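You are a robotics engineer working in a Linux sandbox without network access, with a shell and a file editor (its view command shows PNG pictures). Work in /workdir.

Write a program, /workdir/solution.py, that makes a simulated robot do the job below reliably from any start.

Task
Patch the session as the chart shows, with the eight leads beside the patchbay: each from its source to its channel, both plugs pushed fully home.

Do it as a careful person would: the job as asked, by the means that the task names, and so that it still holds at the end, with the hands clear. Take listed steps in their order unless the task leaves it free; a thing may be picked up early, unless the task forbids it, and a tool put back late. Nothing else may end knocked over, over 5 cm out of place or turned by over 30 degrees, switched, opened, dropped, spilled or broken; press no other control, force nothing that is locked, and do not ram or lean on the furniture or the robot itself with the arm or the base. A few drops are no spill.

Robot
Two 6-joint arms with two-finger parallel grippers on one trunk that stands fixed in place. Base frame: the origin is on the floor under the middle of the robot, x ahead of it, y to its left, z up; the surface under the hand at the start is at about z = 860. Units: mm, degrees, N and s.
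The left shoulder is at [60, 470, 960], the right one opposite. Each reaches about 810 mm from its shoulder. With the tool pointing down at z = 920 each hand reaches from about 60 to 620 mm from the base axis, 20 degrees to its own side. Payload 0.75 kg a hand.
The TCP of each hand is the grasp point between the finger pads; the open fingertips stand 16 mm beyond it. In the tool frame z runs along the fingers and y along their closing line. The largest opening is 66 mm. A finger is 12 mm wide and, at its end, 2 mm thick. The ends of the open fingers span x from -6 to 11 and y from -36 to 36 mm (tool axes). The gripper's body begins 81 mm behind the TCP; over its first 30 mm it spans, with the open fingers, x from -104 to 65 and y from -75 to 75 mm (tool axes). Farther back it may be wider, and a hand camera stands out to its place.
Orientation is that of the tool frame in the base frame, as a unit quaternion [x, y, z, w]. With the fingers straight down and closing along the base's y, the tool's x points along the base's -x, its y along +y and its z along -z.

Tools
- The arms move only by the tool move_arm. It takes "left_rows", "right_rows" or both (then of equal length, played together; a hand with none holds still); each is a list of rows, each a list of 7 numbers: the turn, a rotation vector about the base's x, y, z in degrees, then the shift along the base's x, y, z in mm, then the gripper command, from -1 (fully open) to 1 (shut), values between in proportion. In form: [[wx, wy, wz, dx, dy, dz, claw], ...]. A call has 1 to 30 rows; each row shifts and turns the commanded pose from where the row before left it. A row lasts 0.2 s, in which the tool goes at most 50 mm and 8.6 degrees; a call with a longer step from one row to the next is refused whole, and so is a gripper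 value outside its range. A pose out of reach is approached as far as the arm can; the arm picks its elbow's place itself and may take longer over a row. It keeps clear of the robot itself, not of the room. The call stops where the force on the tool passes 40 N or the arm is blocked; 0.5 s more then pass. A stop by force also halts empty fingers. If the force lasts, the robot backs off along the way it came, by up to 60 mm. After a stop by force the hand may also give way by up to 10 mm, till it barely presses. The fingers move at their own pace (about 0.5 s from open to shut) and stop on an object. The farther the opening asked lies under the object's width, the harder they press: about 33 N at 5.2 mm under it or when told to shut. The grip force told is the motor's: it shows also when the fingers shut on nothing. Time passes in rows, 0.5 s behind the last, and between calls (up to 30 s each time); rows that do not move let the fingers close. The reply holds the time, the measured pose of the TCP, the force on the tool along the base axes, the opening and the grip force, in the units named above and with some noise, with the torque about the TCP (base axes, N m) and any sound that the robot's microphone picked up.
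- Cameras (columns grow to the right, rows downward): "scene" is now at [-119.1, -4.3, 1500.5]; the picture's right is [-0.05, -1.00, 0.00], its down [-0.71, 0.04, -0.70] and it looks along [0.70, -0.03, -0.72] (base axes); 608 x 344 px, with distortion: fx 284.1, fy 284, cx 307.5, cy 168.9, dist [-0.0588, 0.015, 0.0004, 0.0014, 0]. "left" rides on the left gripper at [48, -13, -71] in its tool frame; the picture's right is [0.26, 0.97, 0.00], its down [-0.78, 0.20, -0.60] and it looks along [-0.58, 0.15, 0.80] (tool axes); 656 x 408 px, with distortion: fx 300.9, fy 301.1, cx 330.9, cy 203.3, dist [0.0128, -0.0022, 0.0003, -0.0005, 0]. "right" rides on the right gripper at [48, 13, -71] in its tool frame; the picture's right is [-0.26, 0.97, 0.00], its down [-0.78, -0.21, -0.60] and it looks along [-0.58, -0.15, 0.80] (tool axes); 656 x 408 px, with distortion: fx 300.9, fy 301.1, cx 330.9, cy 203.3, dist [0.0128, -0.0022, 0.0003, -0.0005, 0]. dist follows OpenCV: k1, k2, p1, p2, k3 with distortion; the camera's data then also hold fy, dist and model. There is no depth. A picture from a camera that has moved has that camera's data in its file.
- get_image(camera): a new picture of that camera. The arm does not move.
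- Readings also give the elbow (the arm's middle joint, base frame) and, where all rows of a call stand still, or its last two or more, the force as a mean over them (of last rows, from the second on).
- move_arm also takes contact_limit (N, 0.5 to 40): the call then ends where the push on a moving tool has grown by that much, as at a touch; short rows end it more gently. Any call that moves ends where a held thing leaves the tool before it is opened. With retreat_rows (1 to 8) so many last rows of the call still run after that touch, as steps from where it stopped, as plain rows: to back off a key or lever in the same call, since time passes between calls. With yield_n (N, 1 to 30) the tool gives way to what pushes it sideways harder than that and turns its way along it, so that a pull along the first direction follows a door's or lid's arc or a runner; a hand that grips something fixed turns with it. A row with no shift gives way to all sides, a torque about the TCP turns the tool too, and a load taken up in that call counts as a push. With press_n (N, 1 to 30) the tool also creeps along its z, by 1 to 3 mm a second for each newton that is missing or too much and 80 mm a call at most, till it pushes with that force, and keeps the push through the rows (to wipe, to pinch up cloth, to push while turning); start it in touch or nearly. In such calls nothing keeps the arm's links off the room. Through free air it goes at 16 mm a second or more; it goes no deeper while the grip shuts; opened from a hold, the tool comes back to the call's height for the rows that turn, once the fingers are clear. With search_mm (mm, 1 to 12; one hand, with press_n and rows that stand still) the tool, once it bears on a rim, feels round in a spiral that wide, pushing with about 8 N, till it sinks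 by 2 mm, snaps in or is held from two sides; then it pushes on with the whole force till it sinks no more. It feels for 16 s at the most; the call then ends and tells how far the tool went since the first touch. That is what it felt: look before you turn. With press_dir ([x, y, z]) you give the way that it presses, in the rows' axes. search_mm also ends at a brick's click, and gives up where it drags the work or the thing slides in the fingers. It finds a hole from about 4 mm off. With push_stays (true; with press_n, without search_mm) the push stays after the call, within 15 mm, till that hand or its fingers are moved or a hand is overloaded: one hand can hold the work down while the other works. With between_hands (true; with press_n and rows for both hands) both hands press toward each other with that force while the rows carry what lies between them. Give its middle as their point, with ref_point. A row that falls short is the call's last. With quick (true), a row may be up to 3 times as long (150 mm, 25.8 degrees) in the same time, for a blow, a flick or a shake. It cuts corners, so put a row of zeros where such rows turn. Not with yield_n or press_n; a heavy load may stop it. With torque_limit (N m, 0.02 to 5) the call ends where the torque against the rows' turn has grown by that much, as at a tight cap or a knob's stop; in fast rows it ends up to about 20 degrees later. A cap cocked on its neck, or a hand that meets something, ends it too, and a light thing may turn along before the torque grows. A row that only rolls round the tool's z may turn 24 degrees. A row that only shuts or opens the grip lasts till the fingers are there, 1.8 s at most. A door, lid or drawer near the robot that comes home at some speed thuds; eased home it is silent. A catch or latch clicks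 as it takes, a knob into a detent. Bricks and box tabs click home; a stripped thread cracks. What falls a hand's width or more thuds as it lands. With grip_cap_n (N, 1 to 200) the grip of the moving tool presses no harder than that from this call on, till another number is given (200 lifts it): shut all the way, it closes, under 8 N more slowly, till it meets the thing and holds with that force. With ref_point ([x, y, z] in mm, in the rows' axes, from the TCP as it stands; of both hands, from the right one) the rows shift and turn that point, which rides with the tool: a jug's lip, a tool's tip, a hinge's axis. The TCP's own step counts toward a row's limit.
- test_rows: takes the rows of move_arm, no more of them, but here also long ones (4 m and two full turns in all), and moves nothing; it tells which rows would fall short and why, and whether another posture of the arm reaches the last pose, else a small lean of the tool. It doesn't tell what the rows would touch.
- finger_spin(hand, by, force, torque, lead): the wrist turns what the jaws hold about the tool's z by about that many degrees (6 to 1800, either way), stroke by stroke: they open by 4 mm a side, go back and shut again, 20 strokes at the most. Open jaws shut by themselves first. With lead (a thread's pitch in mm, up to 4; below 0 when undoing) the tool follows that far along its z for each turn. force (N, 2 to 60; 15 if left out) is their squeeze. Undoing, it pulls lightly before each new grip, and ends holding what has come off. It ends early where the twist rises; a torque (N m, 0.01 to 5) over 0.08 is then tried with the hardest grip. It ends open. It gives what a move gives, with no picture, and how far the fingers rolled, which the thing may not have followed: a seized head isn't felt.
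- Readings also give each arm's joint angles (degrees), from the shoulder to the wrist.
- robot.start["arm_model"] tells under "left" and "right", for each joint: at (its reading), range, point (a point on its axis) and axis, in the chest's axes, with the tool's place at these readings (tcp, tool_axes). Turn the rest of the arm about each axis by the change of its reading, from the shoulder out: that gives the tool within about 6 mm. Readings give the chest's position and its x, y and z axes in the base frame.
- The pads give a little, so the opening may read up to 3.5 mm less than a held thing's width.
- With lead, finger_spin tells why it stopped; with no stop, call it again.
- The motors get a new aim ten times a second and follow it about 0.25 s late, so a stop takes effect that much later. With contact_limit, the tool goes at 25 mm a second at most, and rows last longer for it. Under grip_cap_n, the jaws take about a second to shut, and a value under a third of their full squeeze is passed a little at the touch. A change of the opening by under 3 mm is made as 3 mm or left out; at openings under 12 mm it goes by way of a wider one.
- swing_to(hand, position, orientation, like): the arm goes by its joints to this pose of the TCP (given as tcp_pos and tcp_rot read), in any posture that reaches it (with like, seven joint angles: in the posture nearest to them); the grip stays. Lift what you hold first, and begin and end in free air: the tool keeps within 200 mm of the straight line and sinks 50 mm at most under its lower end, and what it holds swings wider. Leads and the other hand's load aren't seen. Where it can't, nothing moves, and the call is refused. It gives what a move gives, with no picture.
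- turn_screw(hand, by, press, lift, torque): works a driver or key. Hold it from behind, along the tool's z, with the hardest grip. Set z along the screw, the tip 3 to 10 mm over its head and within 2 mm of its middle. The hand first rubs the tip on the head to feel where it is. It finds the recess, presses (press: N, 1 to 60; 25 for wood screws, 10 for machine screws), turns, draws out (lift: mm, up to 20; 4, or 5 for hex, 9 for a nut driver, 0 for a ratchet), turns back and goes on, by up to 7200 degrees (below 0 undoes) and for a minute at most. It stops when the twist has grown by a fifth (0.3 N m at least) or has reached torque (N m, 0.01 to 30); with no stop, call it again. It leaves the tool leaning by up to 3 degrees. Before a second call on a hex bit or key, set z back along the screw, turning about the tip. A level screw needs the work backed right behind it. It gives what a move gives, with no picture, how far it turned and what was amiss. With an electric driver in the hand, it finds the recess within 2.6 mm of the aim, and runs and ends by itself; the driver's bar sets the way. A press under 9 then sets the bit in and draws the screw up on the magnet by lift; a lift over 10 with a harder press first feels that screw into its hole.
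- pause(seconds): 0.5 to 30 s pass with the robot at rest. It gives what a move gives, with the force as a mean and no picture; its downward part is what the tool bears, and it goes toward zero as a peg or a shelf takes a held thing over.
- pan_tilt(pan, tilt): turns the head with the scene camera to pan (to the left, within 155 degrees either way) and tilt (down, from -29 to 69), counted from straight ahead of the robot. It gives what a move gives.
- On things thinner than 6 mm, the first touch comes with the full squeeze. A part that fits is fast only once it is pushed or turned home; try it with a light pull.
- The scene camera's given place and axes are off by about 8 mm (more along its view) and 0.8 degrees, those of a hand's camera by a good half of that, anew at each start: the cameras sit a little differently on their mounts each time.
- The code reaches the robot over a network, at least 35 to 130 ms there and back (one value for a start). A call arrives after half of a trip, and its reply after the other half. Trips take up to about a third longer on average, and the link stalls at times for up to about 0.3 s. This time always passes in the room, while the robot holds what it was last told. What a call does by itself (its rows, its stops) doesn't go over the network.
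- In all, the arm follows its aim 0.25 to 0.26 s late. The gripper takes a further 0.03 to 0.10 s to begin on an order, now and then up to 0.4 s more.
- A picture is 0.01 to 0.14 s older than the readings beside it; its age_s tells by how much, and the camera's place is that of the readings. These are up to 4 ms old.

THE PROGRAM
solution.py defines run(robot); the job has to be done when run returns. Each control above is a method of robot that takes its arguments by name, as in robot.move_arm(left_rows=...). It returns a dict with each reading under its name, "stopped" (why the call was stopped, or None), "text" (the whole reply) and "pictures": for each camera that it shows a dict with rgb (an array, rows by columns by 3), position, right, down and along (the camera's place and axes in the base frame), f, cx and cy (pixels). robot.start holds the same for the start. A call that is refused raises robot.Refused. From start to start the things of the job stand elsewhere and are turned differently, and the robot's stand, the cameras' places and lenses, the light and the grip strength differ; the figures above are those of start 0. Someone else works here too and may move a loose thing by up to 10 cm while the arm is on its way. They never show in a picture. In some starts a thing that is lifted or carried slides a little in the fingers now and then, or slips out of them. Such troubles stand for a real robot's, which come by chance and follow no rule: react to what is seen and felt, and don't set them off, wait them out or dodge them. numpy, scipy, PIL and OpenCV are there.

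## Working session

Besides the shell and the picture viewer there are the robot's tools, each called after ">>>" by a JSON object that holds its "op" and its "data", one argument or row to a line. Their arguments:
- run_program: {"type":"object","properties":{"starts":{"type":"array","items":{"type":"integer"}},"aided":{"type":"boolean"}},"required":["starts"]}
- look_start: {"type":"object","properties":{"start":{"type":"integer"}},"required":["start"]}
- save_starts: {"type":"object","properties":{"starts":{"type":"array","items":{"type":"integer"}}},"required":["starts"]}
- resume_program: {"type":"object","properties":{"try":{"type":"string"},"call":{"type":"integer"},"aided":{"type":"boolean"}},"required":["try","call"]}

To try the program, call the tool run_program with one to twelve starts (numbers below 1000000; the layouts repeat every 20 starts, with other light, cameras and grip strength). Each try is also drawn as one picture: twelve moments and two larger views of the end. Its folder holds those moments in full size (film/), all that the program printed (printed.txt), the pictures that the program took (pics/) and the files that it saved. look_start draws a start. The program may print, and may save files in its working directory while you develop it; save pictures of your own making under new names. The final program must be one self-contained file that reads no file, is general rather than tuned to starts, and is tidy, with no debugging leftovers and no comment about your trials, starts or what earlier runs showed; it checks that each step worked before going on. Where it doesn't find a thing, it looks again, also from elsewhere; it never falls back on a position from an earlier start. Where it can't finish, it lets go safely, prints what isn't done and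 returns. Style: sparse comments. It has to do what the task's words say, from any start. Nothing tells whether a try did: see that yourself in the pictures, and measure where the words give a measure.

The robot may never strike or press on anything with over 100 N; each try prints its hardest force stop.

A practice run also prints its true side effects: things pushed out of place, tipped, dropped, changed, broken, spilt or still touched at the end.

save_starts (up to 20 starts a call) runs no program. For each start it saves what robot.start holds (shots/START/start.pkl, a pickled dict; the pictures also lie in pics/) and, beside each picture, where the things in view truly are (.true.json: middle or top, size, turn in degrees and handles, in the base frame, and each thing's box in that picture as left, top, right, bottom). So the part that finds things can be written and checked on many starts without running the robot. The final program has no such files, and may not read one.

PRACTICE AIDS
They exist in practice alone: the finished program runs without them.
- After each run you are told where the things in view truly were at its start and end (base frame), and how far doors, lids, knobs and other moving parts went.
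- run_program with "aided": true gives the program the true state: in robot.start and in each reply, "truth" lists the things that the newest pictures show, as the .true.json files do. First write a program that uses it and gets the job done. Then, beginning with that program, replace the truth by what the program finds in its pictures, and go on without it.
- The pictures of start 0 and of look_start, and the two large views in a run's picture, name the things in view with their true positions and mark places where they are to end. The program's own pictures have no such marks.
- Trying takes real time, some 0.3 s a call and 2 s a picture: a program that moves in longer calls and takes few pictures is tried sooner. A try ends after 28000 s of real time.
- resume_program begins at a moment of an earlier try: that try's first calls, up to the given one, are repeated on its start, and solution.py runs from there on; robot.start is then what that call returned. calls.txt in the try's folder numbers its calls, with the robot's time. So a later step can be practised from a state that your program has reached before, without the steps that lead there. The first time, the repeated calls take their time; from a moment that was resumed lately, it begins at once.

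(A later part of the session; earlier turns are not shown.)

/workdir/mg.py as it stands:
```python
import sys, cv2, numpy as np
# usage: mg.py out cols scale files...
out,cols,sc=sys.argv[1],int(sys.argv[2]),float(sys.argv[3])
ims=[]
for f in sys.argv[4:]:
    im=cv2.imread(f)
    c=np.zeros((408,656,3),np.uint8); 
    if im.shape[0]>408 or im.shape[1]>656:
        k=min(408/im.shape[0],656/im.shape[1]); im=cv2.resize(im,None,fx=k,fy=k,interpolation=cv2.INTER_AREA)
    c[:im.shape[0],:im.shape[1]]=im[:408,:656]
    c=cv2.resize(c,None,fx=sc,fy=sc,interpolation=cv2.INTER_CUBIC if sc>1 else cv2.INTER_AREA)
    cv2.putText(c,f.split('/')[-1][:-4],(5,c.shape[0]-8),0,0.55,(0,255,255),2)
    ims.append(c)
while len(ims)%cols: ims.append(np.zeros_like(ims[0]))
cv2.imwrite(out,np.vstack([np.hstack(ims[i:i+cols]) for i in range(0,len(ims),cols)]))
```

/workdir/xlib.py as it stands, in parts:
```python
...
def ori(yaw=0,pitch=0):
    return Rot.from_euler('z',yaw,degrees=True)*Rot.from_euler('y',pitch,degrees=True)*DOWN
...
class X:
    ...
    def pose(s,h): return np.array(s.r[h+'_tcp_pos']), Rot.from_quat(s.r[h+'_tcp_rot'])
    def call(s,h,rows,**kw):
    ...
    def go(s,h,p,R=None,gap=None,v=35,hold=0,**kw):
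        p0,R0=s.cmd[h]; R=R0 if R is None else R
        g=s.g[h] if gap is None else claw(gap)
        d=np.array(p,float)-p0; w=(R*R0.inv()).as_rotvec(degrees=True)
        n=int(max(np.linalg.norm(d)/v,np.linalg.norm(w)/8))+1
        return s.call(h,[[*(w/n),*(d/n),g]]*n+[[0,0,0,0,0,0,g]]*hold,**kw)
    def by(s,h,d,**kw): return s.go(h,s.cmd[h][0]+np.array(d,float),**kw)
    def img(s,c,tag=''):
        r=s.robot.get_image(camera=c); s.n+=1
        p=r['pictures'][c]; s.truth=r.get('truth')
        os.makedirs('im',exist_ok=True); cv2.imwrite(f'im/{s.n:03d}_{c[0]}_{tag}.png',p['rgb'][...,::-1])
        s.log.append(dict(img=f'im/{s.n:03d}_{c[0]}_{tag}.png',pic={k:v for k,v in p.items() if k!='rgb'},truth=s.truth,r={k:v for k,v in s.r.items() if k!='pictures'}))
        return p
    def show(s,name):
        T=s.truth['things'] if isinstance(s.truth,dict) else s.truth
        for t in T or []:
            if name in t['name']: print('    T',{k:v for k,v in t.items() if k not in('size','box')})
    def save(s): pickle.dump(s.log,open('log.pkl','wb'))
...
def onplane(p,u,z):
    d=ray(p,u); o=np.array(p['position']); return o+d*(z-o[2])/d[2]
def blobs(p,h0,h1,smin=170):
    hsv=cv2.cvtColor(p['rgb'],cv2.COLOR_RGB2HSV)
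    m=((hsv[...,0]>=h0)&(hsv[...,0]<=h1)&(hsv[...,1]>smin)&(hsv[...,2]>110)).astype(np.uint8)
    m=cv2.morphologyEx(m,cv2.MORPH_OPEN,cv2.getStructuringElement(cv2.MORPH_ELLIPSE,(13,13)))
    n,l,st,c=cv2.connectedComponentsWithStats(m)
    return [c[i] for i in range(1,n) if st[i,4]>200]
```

View /workdir/v/a.png

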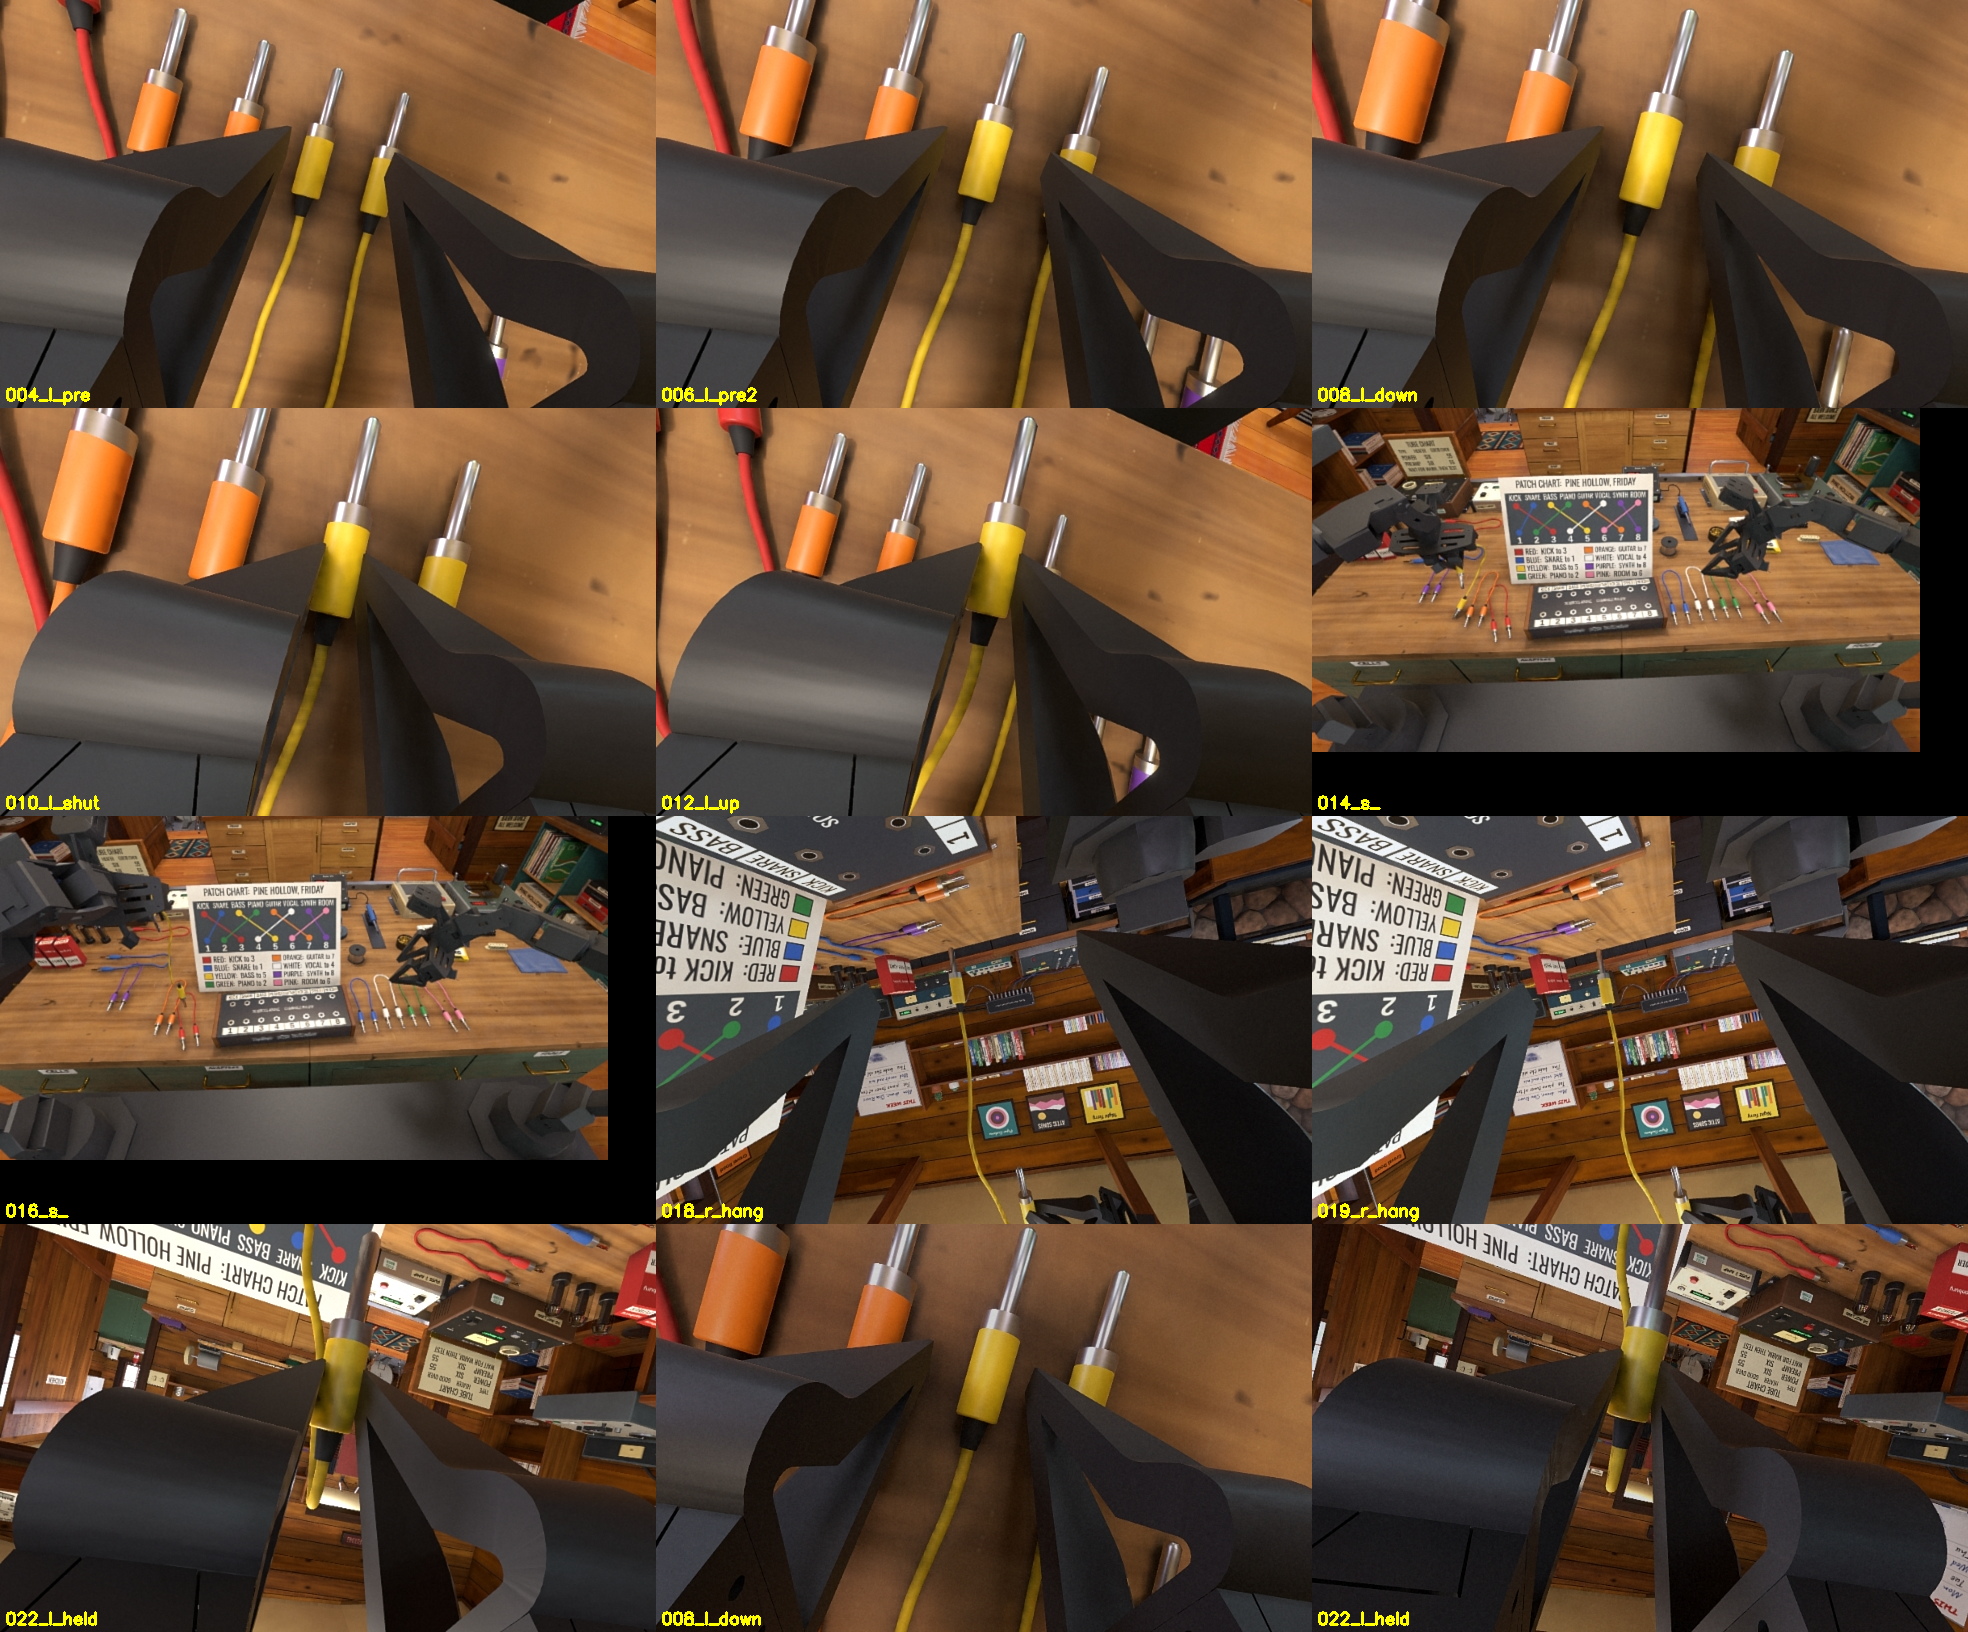

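```bash
cd /workdir; cat > e.py <<'E'
def held(x,name='yellow patch plug'):
    T=x.truth['things'] if isinstance(x.truth,dict) else x.truth
    q=x.pose('left')[0]
    t=min([t for t in T if t['name']==name],key=lambda t:np.linalg.norm(np.array(t['centre'])-q))
    print('   held',t['centre'],t['tilt'],t['yaw'],t['foot_top_z'])
    return np.array(t['centre'])
def run(robot):
    x=X(robot); L='left'; R='right'
    try:
        x.go(R,[300,-120,1030],ori(70,-25))
        x.go(L,[300,230,1190],ori(-60,-55),v=15)
        x.go(L,[330,190,1060],v=10)
        x.go(L,[360,140,1000],v=15)
        x.img(L,'far'); c=held(x)
        J=np.array([381,107,910.])
        for i in range(3):
            x.by(L,J+[0,0,46]-c); x.img(L,'near'); c=held(x)
        x.img(R,'near')
        r=x.call(L,[[0,0,0,0,0,0,1]]*3,press_n=10,press_dir=[0,0,-1],search_mm=6)
        print(r['text'])
        x.img(L,'in'); held(x); x.img(R,'in')
        for F in (15,20,28):
            r=x.call(L,[[0,0,0,0,0,0,1]]*6,press_n=F,press_dir=[0,0,-1])
            x.img(L,'in'); held(x)
        x.img(R,'in')
        x.by(L,[0,0,0],gap=26); x.img(L,'open'); held(x)
        x.by(L,[-20,35,60]); x.img(L,'off'); held(x)
        x.go(L,[300,250,1080],ori(-60,-10)); x.img('scene'); x.img(R); x.show('yellow')
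    finally: x.save()
E
cat xlib.py e.py > solution.py
```

```text
(no output)
```

>>> {"op": "resume_program", "data": {
  "try": "004_start0",
  "call": 25,
  "aided": true
}}

```text
start 0: the program ran to its end; ended at 63 s after 29 calls; force stops 1, the hardest at 40 N; side effects: none; picture: runs/005_start0/film.png
truly, at the start (base frame, mm): red patch lead middle [408.0, 325.0, 863.0]; red patch plug middle [302.0, 308.0, 866.0], turned 110.0 degrees; red patch plug middle [313.0, 274.0, 866.0], turned 109.0 degrees; blue patch lead middle [445.0, -180.0, 863.0]; blue patch plug middle [339.0, -163.0, 866.0], turned 91.0 degrees; blue patch plug middle [340.0, -199.0, 866.0], turned 91.0 degrees; yellow patch lead middle [457.0, 444.0, 863.0]; yellow patch plug middle [351.0, 462.0, 866.0], turned 90.0 degrees; yellow patch plug middle [351.0, 426.0, 866.0], turned 90.0 degrees; green patch lead middle [457.0, -324.0, 863.0]; green patch plug middle [351.0, -306.0, 866.0], turned 90.0 degrees; green patch plug middle [351.0, -342.0, 866.0], turned 90.0 degrees; orange patch lead middle [457.0, 372.0, 865.0]; orange patch plug middle [351.0, 390.0, 866.0], turned 90.0 degrees; orange patch plug middle [351.0, 354.0, 866.0], turned 90.0 degrees; white patch lead middle [455.0, -253.0, 863.0]
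truly, at the end (base frame, mm): red patch lead middle [408.0, 325.0, 863.0]; red patch plug middle [302.0, 308.0, 866.0], turned 110.0 degrees; red patch plug middle [313.0, 274.0, 866.0], turned 109.0 degrees; blue patch lead middle [445.0, -180.0, 863.0]; blue patch plug middle [339.0, -163.0, 866.0], turned 91.0 degrees; blue patch plug middle [340.0, -199.0, 866.0], turned 91.0 degrees; yellow patch lead middle [399.0, 92.0, 938.0]; yellow patch plug middle [389.0, 228.0, 918.0], turned -173.0 degrees; yellow patch plug middle [383.0, 103.0, 923.0], turned -36.0 degrees; green patch lead middle [457.0, -324.0, 863.0]; green patch plug middle [351.0, -306.0, 866.0], turned 90.0 degrees; green patch plug middle [351.0, -342.0, 866.0], turned 90.0 degrees; orange patch lead middle [457.0, 372.0, 865.0]; orange patch plug middle [350.0, 387.0, 867.0], turned 92.0 degrees; orange patch plug middle [351.0, 354.0, 866.0], turned 90.0 degrees; white patch lead middle [455.0, -253.0, 863.0]
ion: [-0.1, -0.0, 959.8]
chest axes: [[1.0, 0.0, 0.0001], [0.0, 1.0, 0.0], [-0.0001, 0.0, 1.0]]
head pan, tilt: [-2.8, 45.7]
stopped in row 3 (left hand): it sank and bears again, or is held from two sides; the commanded pose is now the measured one
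   held [383.0, 103.0, 923.0] 1 -37.0 [887.0, 959.0]
16 left at [382.4 116.4 943.7] err [ 1.2 -0.8 -1.1] [-1.7 -1.6  0.1] F [-13.5, 15.9, 19.3] gap 11.5 33.4 t 55.4 None
   held [383.0, 103.0, 923.0] 1 -37.0 [887.0, 959.0]
18 left at [382.8 116.1 943.2] err [ 1.6 -1.1 -1.6] [-2.3 -2.2  0. ] F [-18.4, 20.4, 24.0] gap 11.9 33.2 t 57.2 None
   held [383.0, 103.0, 923.0] 1 -36.0 [887.0, 959.0]
20 left at [382.7 115.2 942.3] err [ 1.5 -2.  -2.5] [-2.9 -2.8 -0.1] F [-1.8, 1.2, -0.1] gap 11.9 33.1 t 58.4 stopped in row 3 (left hand): the force on the tool passed its limit at 40 N (the readings are from after the stop); the commanded pose is now the measured one
    {'stops so far': '1, the hardest at 40 N', 'stopped in row 3 (left hand)': 'the force on the tool passed its limit at 40 N (the readings are from after the stop); the commanded pose is now the measured one'}
   TEXT ['clock: 58.4', "left joints allow a turn about the tool's z of: [20.0, -330.0]", 'stops so far: 1, the hardest at 40 N', 'stopped in row 3 (left hand): the force on the tool passed its limit at 40 N (the readings are from after the stop); the commanded pose is now the measured one']
   held [383.0, 103.0, 923.0] 1 -36.0 [887.0, 959.0]
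23 left at [381.8 114.8 941.6] err [-0.9 -0.4 -0.7] [ 0.2  0.4 -0.3] F [-1.6, 1.0, -2.3] gap 25.9 0.1 t 59.5 None
    {'stops so far': '1, the hardest at 40 N'}
   held [383.0, 103.0, 923.0] 0 -36.0 [887.0, 959.0]
25 left at [ 363.3  146.4 1002.2] err [ 0.6 -3.8 -0.1] [-0.1  0.3 -0.3] F [4.9, -6.6, -1.8] gap 25.9 0.1 t 60.8 None
    {'stops so far': '1, the hardest at 40 N'}
   held [383.0, 103.0, 923.0] 0 -36.0 [887.0, 959.0]
27 left at [ 301.6  251.2 1082.7] err [1.6 1.2 2.7] [-0.3  0.1  0.1] F [-4.6, 6.4, -4.9] gap 25.9 0.0 t 63.0 None
    {'stops so far': '1, the hardest at 40 N'}
    T {'name': 'yellow patch lead', 'centre': [399.0, 92.0, 938.0], 'corners': [[393.0, 193.0, 919.0], [409.0, 29.0, 938.0], [409.0, 29.0, 938.0], [393.0, 193.0, 919.0]], 'top_z': 982.0}
    T {'name': 'yellow patch plug', 'centre': [389.0, 228.0, 918.0], 'yaw': -173.0, 'tilt': 90, 'foot_top_z': [909.0, 928.0]}
    T {'name': 'yellow patch plug', 'centre': [383.0, 103.0, 923.0], 'yaw': -36.0, 'tilt': 0, 'foot_top_z': [887.0, 959.0]}
```

```bash
cd /workdir; head -48 runs/005_start0/printed.txt | cut -c1-260 | grep -v "^right_\|chest"; ls runs/005_start0/im/; python3 mg.py v/a.png 3 1 runs/005_start0/im/{005,009,011,012,014,015,022,024,026,028,029}*
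```

```text
1 right at [ 297.  -115.4 1026.6] err [-3.   4.6 -3.4] [-0.2  0.2  0.9] F [2.7, 3.3, -3.0] gap 65.9 0.0 t 24.1 None
2 left at [ 299.   232.1 1193.6] err [-1.   2.1  3.6] [-0.5  0.9  0.2] F [-1.3, -1.7, 2.8] gap 11.5 33.2 t 26.3 None
3 left at [ 329.8  193.6 1063.6] err [-0.2  3.6  3.6] [-0.8  1.2  0.2] F [0.1, 0.7, 5.1] gap 11.5 32.9 t 29.7 None
4 left at [356.6 146.5 996.9] err [-3.4  6.5 -3.1] [-0.3  1.8  0.1] F [-5.2, 5.8, 0.9] gap 11.5 32.9 t 31.5 None
   held [357.0, 134.0, 973.0] 4 -37.0 [936.0, 1010.0]
6 left at [380.7 119.4 979.9] err [-3.3  6.4 -3.1] [-0.3  1.9  0.3] F [-5.9, 6.0, 2.8] gap 11.5 32.9 t 32.5 None
   held [381.0, 107.0, 956.0] 5 -37.0 [920.0, 993.0]
8 left at [381.1 118.9 979.9] err [-2.9  5.9 -3.1] [-0.3  1.9  0.3] F [-4.5, 5.6, 2.9] gap 11.5 33.2 t 33.3 None
   held [382.0, 106.0, 956.0] 5 -37.0 [920.0, 993.0]
10 left at [381.2 118.8 980.2] err [-1.8  4.8 -2.8] [-0.4  1.8  0.2] F [-2.4, 2.9, 2.4] gap 11.5 33.3 t 34.2 None
   held [382.0, 106.0, 957.0] 4 -37.0 [920.0, 993.0]
13 left at [381.2 117.2 944.8] err [ -1.8   3.2 -38.2] [-2.3 -3.1  1.4] F [1.6, 0.2, 0.9] gap 11.9 33.1 t 53.3 stopped in row 3 (left hand): it sank and bears again, or is held from two sides; the commanded pose is now the measured one
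    {'the left tool went since the first touch': [-2.9, -0.7, -14.6], 'stopped in row 3 (left hand)': 'it sank and bears again, or is held from two sides; the commanded pose is now the measured one'}
   TEXT ['clock: 53.3', "left joints allow a turn about the tool's z of: [40.0, -310.0]", 'the left tool went since the first touch: [-2.9, -0.7, -14.6]', 'stopped in row 3 (left hand): it sank and bears again, or is held from two sides; the commanded pose is 
clock: 53.3
left_tcp_pos: [381.2, 117.2, 944.8]
left_tcp_rot: [0.432, 0.758, -0.229, 0.432]
left_contact_force: [1.6, 0.2, 0.9]
left_mean force: [-0.18, 0.24, 8.85]
left_torque: [0.12, 0.07, -0.08]
left_finger_gap: 11.9
left_grip_force: 33.1
left_joint angles: [42.3, 5.9, 0.0, 126.8, 127.9, 16.5, -139.0]
left_elbow: [127.1, 409.0, 1252.0]
left joints allow a turn about the tool's z of: [40.0, -310.0]
the left tool went since the first touch: [-2.9, -0.7, -14.6]
head pan, tilt: [-2.8, 45.7]
stopped in row 3 (left hand): it sank and bears again, or is held from two sides; the commanded pose is now the measured one
   held [383.0, 103.0, 923.0] 1 -37.0 [887.0, 959.0]
16 left at [382.4 116.4 943.7] err [ 1.2 -0.8 -1.1] [-1.7 -1.6  0.1] F [-13.5, 15.9, 19.3] gap 11.5 33.4 t 55.4 None
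   held [383.0, 103.0, 923.0] 1 -37.0 [887.0, 959.0]
18 left at [382.8 116.1 943.2] err [ 1.6 -1.1 -1.6] [-2.3 -2.2  0. ] F [-18.4, 20.4, 24.0] gap 11.9 33.2 t 57.2 None
   held [383.0, 103.0, 923.0] 1 -36.0 [887.0, 959.0]
20 left at [382.7 115.2 942.3] err [ 1.5 -2.  -2.5] [-2.9 -2.8 -0.1] F [-1.8, 1.2, -0.1] gap 11.9 33.1 t 58.4 stopped in row 3 (left hand): the force on the tool passed its limit at 40 N (the readings are from after the stop); the commanded pose is now the mea
    {'stops so far': '1, the hardest at 40 N', 'stopped in row 3 (left hand)': 'the force on the tool passed its limit at 40 N (the readings are from after the stop); the commanded pose is now the measured one'}
   TEXT ['clock: 58.4', "left joints allow a turn about the tool's z of: [20.0, -330.0]", 'stops so far: 1, the hardest at 40 N', 'stopped in row 3 (left hand): the force on the tool passed its limit at 40 N (the readings are from after the stop); the commande
   held [383.0, 103.0, 923.0] 1 -36.0 [887.0, 959.0]
005_l_far.png
007_l_near.png
009_l_near.png
011_l_near.png
012_r_near.png
014_l_in.png
015_r_in.png
017_l_in.png
019_l_in.png
021_l_in.png
022_r_in.png
024_l_open.png
026_l_off.png
028_s_.png
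029_r_.png
```

View /workdir/v/a.png

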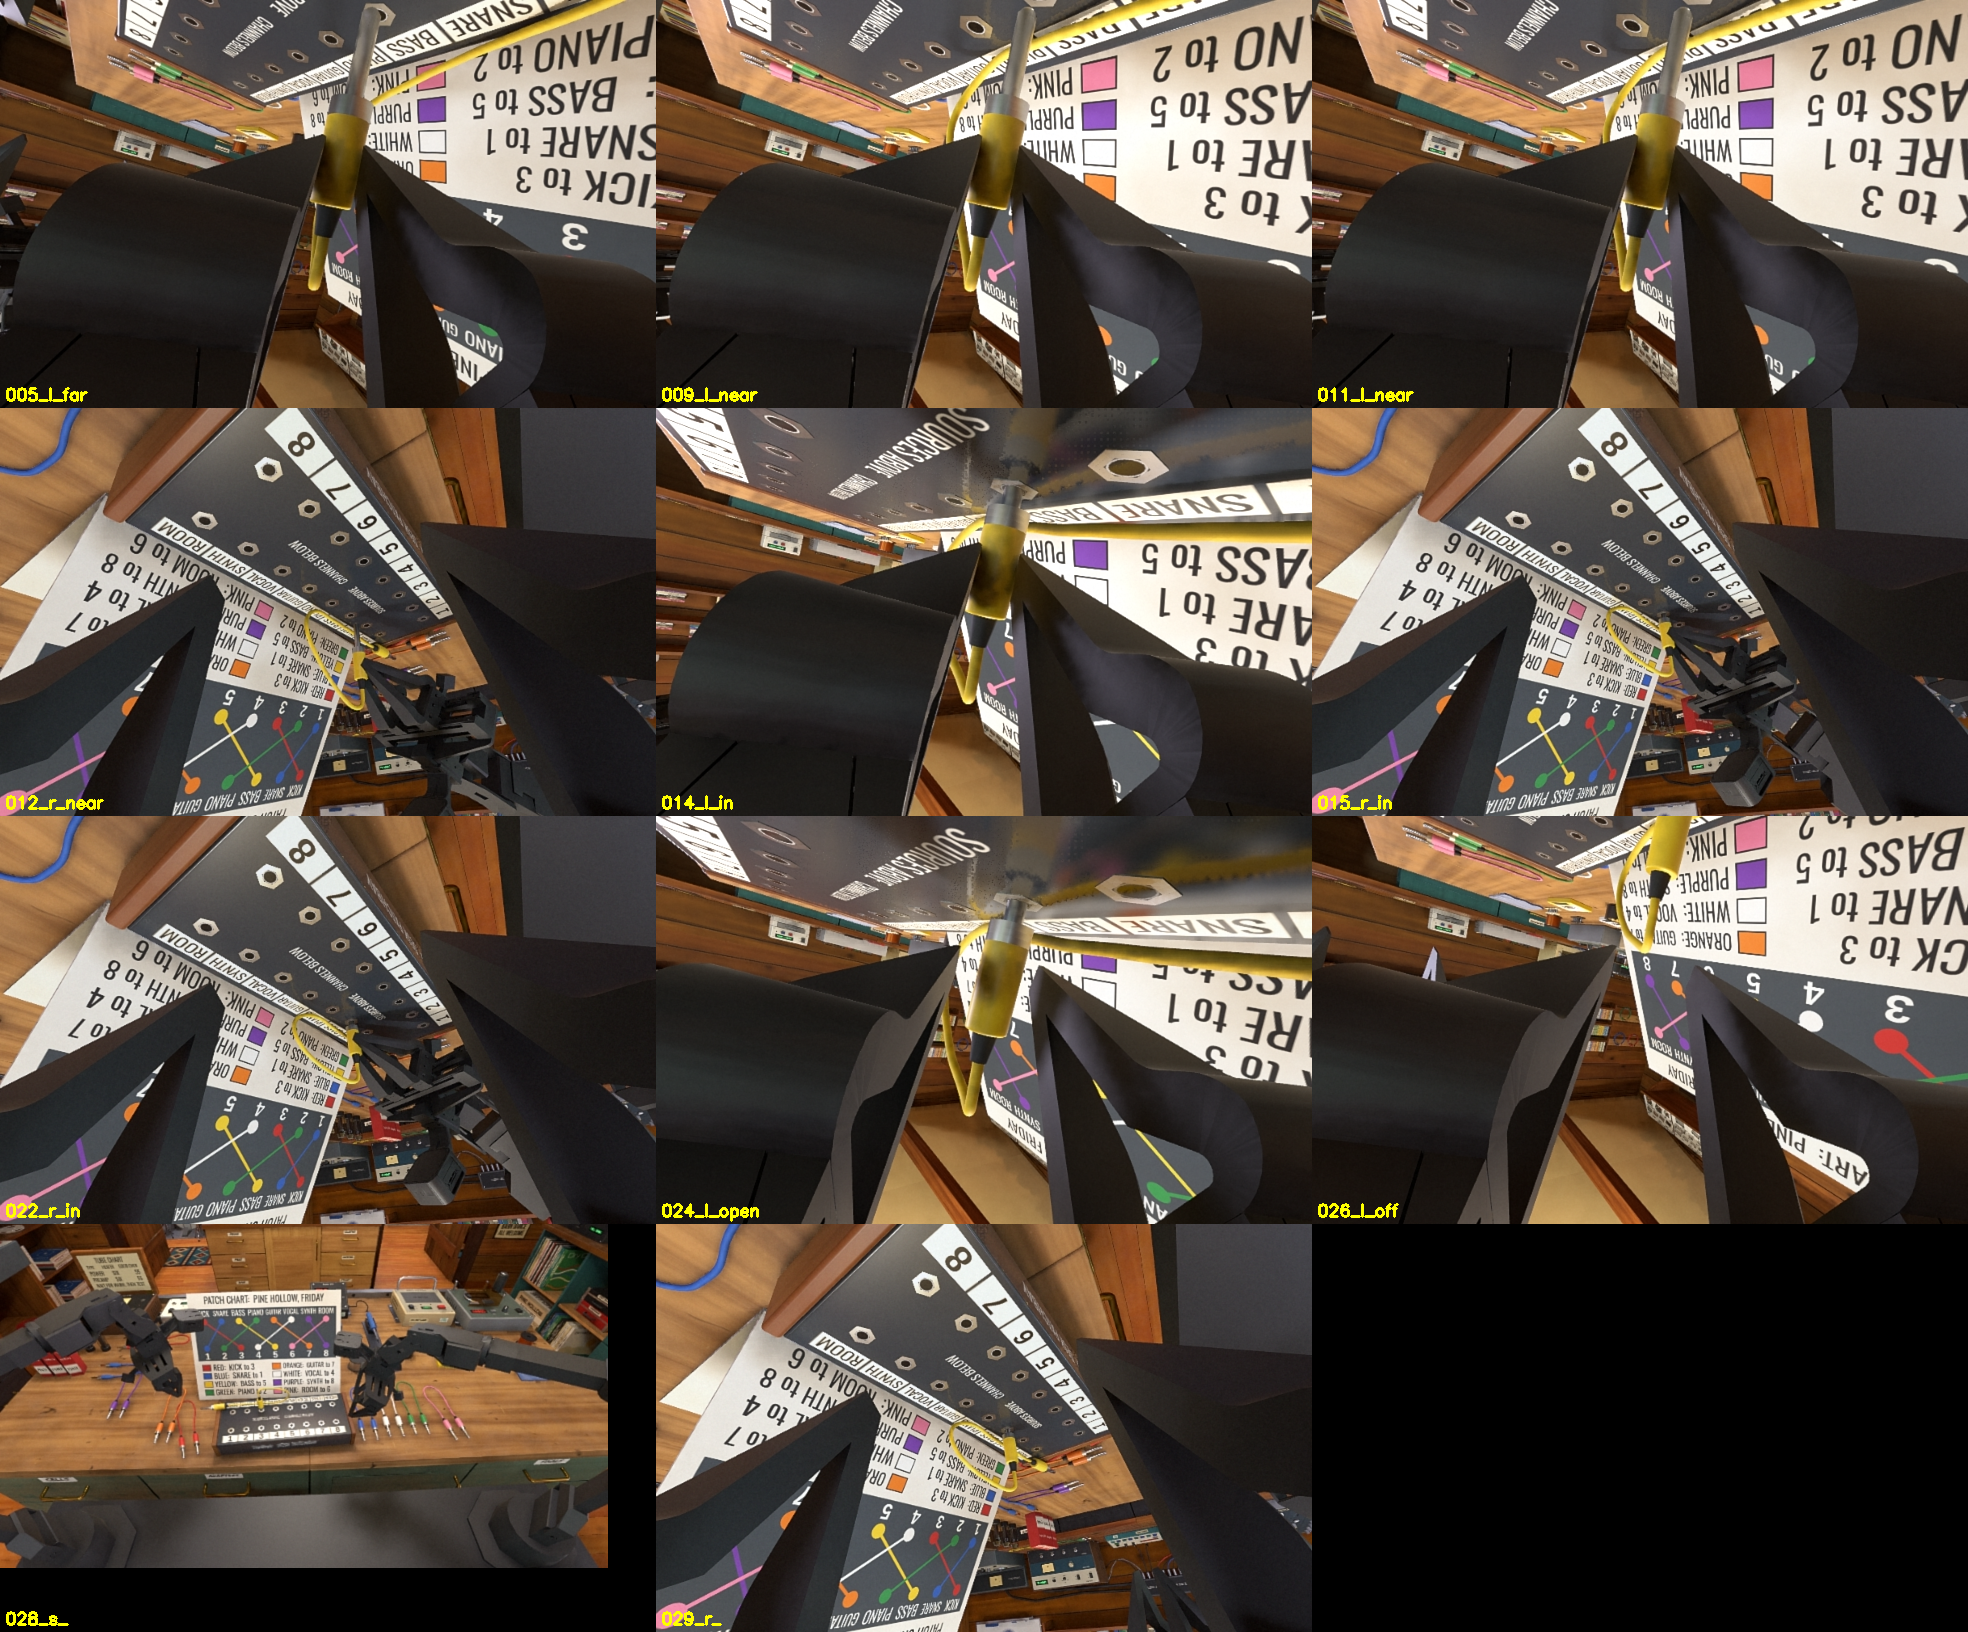

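```bash
cd /workdir; cat > kin.py <<'E'
import numpy as np, pickle
from scipy.spatial.transform import Rotation as Rot
np.set_printoptions(precision=2, suppress=True, linewidth=200)
J6=[0,1,3,4,5,6]
class Kin:
    def __init__(s,m,chest=(0,0,959.8)):
        s.at=np.radians(np.array(m['at'])[J6]); s.pt=np.array(m['point'])[J6]+chest; s.ax=np.array(m['axis'])[J6]
        s.ax/=np.linalg.norm(s.ax,axis=1)[:,None]
        s.tcp=np.array(m['tcp'])+chest; s.R=Rot.from_matrix(np.array(m['tool_axes']).T).as_matrix(); s.rng=np.radians(np.array(m['range'])[J6])
    def fk(s,q):
        R=np.eye(3); t=np.zeros(3); P=[];A=[]
        for i in range(6):
            P.append(R@s.pt[i]+t); A.append(R@s.ax[i])
            Ri=Rot.from_rotvec(s.ax[i]*(q[i]-s.at[i])).as_matrix()
            t=t+R@(s.pt[i]-Ri@s.pt[i]); R=R@Ri
        p=R@s.tcp+t; P=np.array(P);A=np.array(A)
        return p,R@s.R,np.vstack([np.cross(A,p-P).T,A.T]),P
    def ik(s,p,R,q):
        q=q.copy()
        for i in range(40):
            a,B,J,_=s.fk(q); e=np.r_[p-a,Rot.from_matrix(R@B.T).as_rotvec()*200]; J=J.copy(); J[3:]*=200
            if np.linalg.norm(e)<0.02: break
            d=np.linalg.solve(J.T@J+25*np.eye(6),J.T@e); q=np.clip(q+d*min(1,0.4/np.abs(d).max()),s.rng[:,0],s.rng[:,1])
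        return q,np.linalg.norm(e)
if __name__=='__main__':
    for run,s in (('004_start0',0),('005_start0',0)):
        st=pickle.load(open(f'shots/{s}/start.pkl','rb')); K={h:Kin(st['arm_model'][h]) for h in ('left','right')}
        for e in pickle.load(open(f'runs/{run}/log.pkl','rb')):
            if 'rows' not in e: continue
            h=e['h']; r=e['r']; k=K[h]; q=np.radians(np.array(r[h+'_joint angles'])[J6]); p,R,J,_=k.fk(q)
            pm=np.array(r[h+'_tcp_pos']); Rm=Rot.from_quat(r[h+'_tcp_rot']).as_matrix()
            d=np.r_[e['cmd'][0]-pm,(Rot.from_quat(e['cmd'][1])*Rot.from_matrix(Rm).inv()).as_rotvec()]
            dq=np.linalg.solve(J,d); Jm=J.copy(); Jm[:3]/=1000
            tau=-Jm.T@np.r_[r[h+'_contact_force'],r[h+'_torque']]
            print(h[0],'fkerr',p-pm,'q',np.degrees(q).round(),'dq',np.degrees(dq),'tau',tau,'S' if r['stopped'] else '')
E
python3 kin.py
```

```text
r fkerr [-0.13 -0.03 -0.09] q [ 42. -22. 113.  16.  53. -24.] dq [ 0.6  -0.74  1.2  -1.2  -1.88  0.93] tau [-0.08  0.34  3.07 -0.34  1.68 -0.01] 
l fkerr [ 0.33  0.2  -0.29] q [  7.  -1. 104.   3.  96.   7.] dq [ 0.37  0.91  0.32 -0.75 -0.36  0.02] tau [ 0.14  0.94  0.72 -0.11 -0.08 -0.12] 
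l fkerr [-0.29 -0.36 -0.03] q [ 6. 20. 95.  4. 99.  5.] dq [ 0.19  1.15 -1.29 -0.43  0.16 -0.09] tau [-0.17 -0.28 -2.66  0.13 -1.3  -0.09] 
l fkerr [-0.1   0.03 -0.56] q [ 6. 23. 98.  4. 94.  5.] dq [ 0.78  1.16 -0.44 -0.48 -0.13  0.15] tau [ 0.15  0.99  0.58  0.09 -0.4  -0.13] 
l fkerr [-0.28 -0.12 -0.09] q [ 6. 25. 99.  4. 91.  5.] dq [ 0.8   2.43  0.06 -0.57 -2.25  0.2 ] tau [-0.01 -0.21 -0.89  0.16 -0.29  0.09] S
l fkerr [ 0.22 -0.02  0.14] q [ 6. 25. 99.  4. 91.  5.] dq [-0.02  0.05 -0.04 -0.02 -0.12 -0.01] tau [ 0.06 -0.01 -1.02  0.18 -0.5   0.1 ] 
l fkerr [ 0.2  -0.15 -0.02] q [  6.  20.  95.   4. 101.   6.] dq [-0.01 -1.08 -0.39  0.08 -0.1   0.03] tau [ 0.15 -1.28 -0.29  0.24  0.82  0.11] 
l fkerr [-0.04 -0.26 -0.04] q [ 35. -20. 109. -11.  76.  36.] dq [ 0.11 -1.29  0.88 -0.52 -0.74  0.55] tau [-0.05  0.08  2.13  0.25  1.24  0.11] 
l fkerr [-0.1   0.01 -0.24] q [ 71. -20.  90. -51.  87.  62.] dq [ 0.04 -0.8   0.05 -0.09 -0.34  0.84] tau [ 1.4  -0.28 -2.4  -0.52 -1.54  0.09] 
r fkerr [-0.04  0.2   0.14] q [ 57.  15.  98.  67.  32. -81.] dq [ 0.65 -0.1  -0.11  1.63 -1.65 -1.81] tau [-1.35  0.31 -2.66  0.45 -1.38 -0.01] 
r fkerr [ 0.21  0.27 -0.45] q [ 53.  -2. 102.   9.  56. -22.] dq [-0.64 -0.68  0.21 -0.16  0.15  0.29] tau [ 0.11 -1.46 -0.02  0.04  0.64  0.06] 
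l fkerr [-0.2  -0.24 -0.09] q [ 31. -32. 110.  30.  55. -35.] dq [ 0.78  0.09  0.65 -0.78 -1.26 -0.41] tau [-0.57  0.98  1.22 -0.48  0.3  -0.07] 
l fkerr [ 0.25  0.02 -0.5 ] q [ 35. -22. 128.  46.  30. -55.] dq [ 1.21  0.47  0.31 -0.93 -1.9  -0.09] tau [ 0.16  1.83  2.02 -0.33  0.35 -0.05] 
l fkerr [-0.11 -0.14 -0.29] q [ 40.  -7. 127.  67.  19. -77.] dq [ 1.06  0.66 -1.01 -0.04 -1.7  -0.68] tau [-0.    0.6  -1.77  0.14 -0.59 -0.07] 
l fkerr [-0.07 -0.37 -0.61] q [ 41.   2. 121.  74.  17. -83.] dq [ 0.88  0.61 -1.06  0.41 -1.45 -1.33] tau [-0.21  1.42 -1.27  0.12 -0.59 -0.03] 
l fkerr [ 0.26 -0.11 -0.62] q [ 41.   2. 121.  74.  17. -83.] dq [ 0.86  0.51 -0.92  0.53 -1.44 -1.47] tau [ 0.15  1.42 -0.89  0.05 -0.41 -0.07] 
l fkerr [ 0.24 -0.23 -0.6 ] q [ 41.   2. 121.  74.  17. -84.] dq [ 0.87  0.27 -0.65  0.2  -1.49 -1.17] tau [-0.    1.15 -0.12 -0.03 -0.28 -0.04] 
l fkerr [ 0.03 -0.1  -0.45] q [  42.    6.  127.  128.   16. -139.] dq [ -0.68  -5.11  -5.48 -43.28  -7.4   43.95] tau [ 0.55  0.31  0.54 -0.02  0.09  0.05] S
l fkerr [ 0.12 -0.23  0.09] q [  42.    7.  128.  137.   19. -148.] dq [ 0.07 -0.81 -1.03 -7.99 -3.18  8.33] tau [ 0.35  8.75  0.92 -0.01 -1.28  0.09] 
l fkerr [-0.48 -0.6   0.19] q [  42.    7.  128.  139.   21. -151.] dq [ 0.11 -1.18 -1.33 -9.48 -4.46  9.97] tau [-0.02 10.86  0.63  0.06 -1.79  0.06] 
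l fkerr [-0.29 -0.38 -0.69] q [  42.    7.  128.  141.   22. -153.] dq [  0.07  -1.66  -1.64 -10.82  -5.98  11.62] tau [-0.29  0.19 -0.42  0.12 -0.15  0.08] S
l fkerr [ 0.19  0.45 -0.83] q [  42.    7.  128.  140.   22. -152.] dq [ 0.07 -0.02  0.15  1.85  0.17 -1.8 ] tau [-0.31 -0.98 -1.29  0.17  0.24  0.02] 
l fkerr [0.48 0.05 0.01] q [  40.   -7.  131.  109.   17. -121.] dq [-0.26 -0.6   0.68  0.75 -0.09 -0.99] tau [-0.51 -1.05  1.43 -0.07 -0.19  0.08] 
l fkerr [ 0.25 -0.11 -0.15] q [ 40. -12. 100.   4.  83. -20.] dq [ 0.55 -0.04  0.53 -0.34 -0.41  0.41] tau [ 0.41 -0.63 -3.    0.37 -1.64  0.12] 
```

```bash
cd /workdir; tail -3 runs/005_start0/calls.txt; cat > e.py <<'E'
def held(x,name='yellow patch plug'):
    T=x.truth['things'] if isinstance(x.truth,dict) else x.truth
    q=x.pose('left')[0]
    t=min([t for t in T if t['name']==name],key=lambda t:np.linalg.norm(np.array(t['centre'])-q))
    print('   held',t['centre'],t['tilt'],t['yaw'],t['foot_top_z'])
    return np.array(t['centre'])
def run(robot):
    x=X(robot); L='left'; R='right'
    try:
        x.go(L,[365,104,1010],ori(0,-20),gap=36)
        p=x.img(L,'pre')
        b=[onplane(p,c,937) for c in blobs(p,19,32,150)]; print(b)
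        t=min(b,key=lambda q:np.linalg.norm(q-[383,103,937]))+[3,0,0]
        x.by(L,t+[-3,0,12]-x.pose(L)[0],v=15); x.img(L,'at')
        x.by(L,[0,0,0],gap=0); x.img(L,'shut'); held(x)
        for F in (18,26):
            r=x.call(L,[[0,0,0,0,0,0,1]]*8,press_n=F,press_dir=[0,0,-1],yield_n=3)
            print(r['left_mean force'],r['left_torque'])
            x.img(L,'in'); held(x)
        x.cmd[L]=x.pose(L)
        for i in range(10):
            x.by(L,[0,0,4]); x.img(L,'up'); held(x)
        for i in range(14):
            r=x.by(L,[0,0,-4]); x.img(L,'dn'); held(x)
            if r['stopped']: break
    finally: x.save()
E
cat xlib.py e.py > solution.py
```

```text
52 63.0 s move_arm
53 63.1 s get_image
54 63.2 s get_image
```

>>> {"op": "resume_program", "data": {
  "try": "005_start0",
  "call": 52,
  "aided": true
}}

```text
start 0: the program ran to its end; ended at 91 s after 54 calls; force stops 2, the hardest at 44 N; side effects: patch bay is still touched; picture: runs/006_start0/film.png
truly, at the start (base frame, mm): red patch lead middle [408.0, 325.0, 863.0]; red patch plug middle [302.0, 308.0, 866.0], turned 110.0 degrees; red patch plug middle [313.0, 274.0, 866.0], turned 109.0 degrees; blue patch lead middle [445.0, -180.0, 863.0]; blue patch plug middle [339.0, -163.0, 866.0], turned 91.0 degrees; blue patch plug middle [340.0, -199.0, 866.0], turned 91.0 degrees; yellow patch lead middle [457.0, 444.0, 863.0]; yellow patch plug middle [351.0, 462.0, 866.0], turned 90.0 degrees; yellow patch plug middle [351.0, 426.0, 866.0], turned 90.0 degrees; green patch lead middle [457.0, -324.0, 863.0]; green patch plug middle [351.0, -306.0, 866.0], turned 90.0 degrees; green patch plug middle [351.0, -342.0, 866.0], turned 90.0 degrees; orange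 patch lead middle [457.0, 372.0, 865.0]; orange patch plug middle [351.0, 390.0, 866.0], turned 90.0 degrees; orange patch plug middle [351.0, 354.0, 866.0], turned 90.0 degrees; white patch lead middle [455.0, -253.0, 863.0]
truly, at the end (base frame, mm): red patch lead middle [408.0, 325.0, 863.0]; red patch plug middle [302.0, 308.0, 866.0], turned 110.0 degrees; red patch plug middle [313.0, 274.0, 866.0], turned 109.0 degrees; blue patch lead middle [445.0, -180.0, 863.0]; blue patch plug middle [339.0, -163.0, 866.0], turned 91.0 degrees; blue patch plug middle [340.0, -199.0, 866.0], turned 91.0 degrees; yellow patch lead middle [404.0, 95.0, 938.0]; yellow patch plug middle [395.0, 229.0, 919.0], turned -172.0 degrees; yellow patch plug middle [383.0, 103.0, 923.0], turned -30.0 degrees; green patch lead middle [457.0, -324.0, 863.0]; green patch plug middle [351.0, -306.0, 866.0], turned 90.0 degrees; green patch plug middle [351.0, -342.0, 866.0], turned 90.0 degrees; orange patch lead middle [457.0, 372.0, 865.0]; orange patch plug middle [350.0, 387.0, 867.0], turned 92.0 degrees; orange patch plug middle [351.0, 354.0, 866.0], turned 90.0 degrees; white patch lead middle [455.0, -253.0, 863.0]
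 2.5] gap 0.0 25.7 t 82.4 None
   held [383.0, 103.0, 923.0] 1 -29.0 [887.0, 959.0]
35 left at [367.2  98.1 931.2] err [ 0.4 -1.1  0.7] [ 0.2  0.4 -0.2] F [0.7, -1.7, 4.6] gap 0.0 25.8 t 83.3 None
   held [383.0, 103.0, 923.0] 1 -29.0 [887.0, 959.0]
37 left at [367.   98.7 927.9] err [ 0.2 -0.5  1.4] [ 0.   0.2 -0.1] F [0.7, -0.8, 3.5] gap 0.0 25.8 t 84.1 None
   held [383.0, 103.0, 923.0] 1 -29.0 [887.0, 959.0]
39 left at [367.9  98.4 926.1] err [ 1.1 -0.8  3.6] [ 0.   0.1 -0.1] F [0.6, -3.6, 9.4] gap 0.0 26.3 t 84.9 None
   held [383.0, 103.0, 923.0] 1 -29.0 [887.0, 959.0]
41 left at [368.3  98.  926.3] err [ 1.5 -1.2  7.8] [-0.2 -0.1 -0.2] F [-1.1, -2.2, 14.2] gap 0.0 25.7 t 85.8 None
   held [383.0, 103.0, 923.0] 1 -29.0 [887.0, 959.0]
43 left at [368.3  98.1 926.3] err [ 1.5 -1.1 11.8] [-0.3 -0.4 -0.1] F [-1.6, -0.1, 16.5] gap 0.0 25.7 t 86.6 None
   held [383.0, 103.0, 923.0] 1 -29.0 [887.0, 959.0]
45 left at [368.4  98.1 926.3] err [ 1.6 -1.1 15.8] [-0.6 -0.6 -0.1] F [-5.1, 2.7, 20.1] gap 0.0 25.7 t 87.6 None
   held [383.0, 103.0, 923.0] 1 -29.0 [887.0, 959.0]
47 left at [368.6  98.  926.2] err [ 1.8 -1.2 19.7] [-0.7 -0.8 -0.1] F [-6.0, 3.6, 25.2] gap 0.0 26.2 t 88.4 None
   held [383.0, 103.0, 923.0] 1 -29.0 [887.0, 959.0]
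49 left at [368.7  97.9 926.1] err [ 1.9 -1.3 23.6] [-0.8 -1.  -0. ] F [-7.6, 5.3, 29.5] gap 0.0 25.6 t 89.3 None
   TEXT ['clock: 89.3', "left joints allow a turn about the tool's z of: [240.0, -100.0]", 'stops so far: 1, the hardest at 40 N']
   held [383.0, 103.0, 923.0] 1 -29.0 [887.0, 959.0]
51 left at [369.1  97.7 926.2] err [ 0.4 -0.2  4.1] [-0.1 -0.2 -0. ] F [-9.5, 6.8, 34.0] gap 0.0 25.9 t 90.1 None
   held [383.0, 103.0, 923.0] 1 -29.0 [887.0, 959.0]
53 left at [367.3  95.8 926.4] err [-1.4 -2.1  8.3] [-0.3 -0.6 -0.3] F [0.1, 0.1, 0.1] gap 0.0 0.0 t 91.3 stopped in row 1 (left hand): the force on the tool passed its limit at 44 N (the readings are from after the stop); the commanded pose is now the measured one
    {'stopped in row 1 (left hand)': 'the force on the tool passed its limit at 44 N (the readings are from after the stop); the commanded pose is now the measured one'}
   TEXT ['clock: 91.3', "left joints allow a turn about the tool's z of: [240.0, -100.0]", 'stops so far: 2, the hardest at 44 N', 'stopped in row 1 (left hand): the force on the tool passed its limit at 44 N (the readings are from after the stop); the commanded pose is now the measured one']
   held [383.0, 103.0, 923.0] 1 -30.0 [887.0, 959.0]
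```

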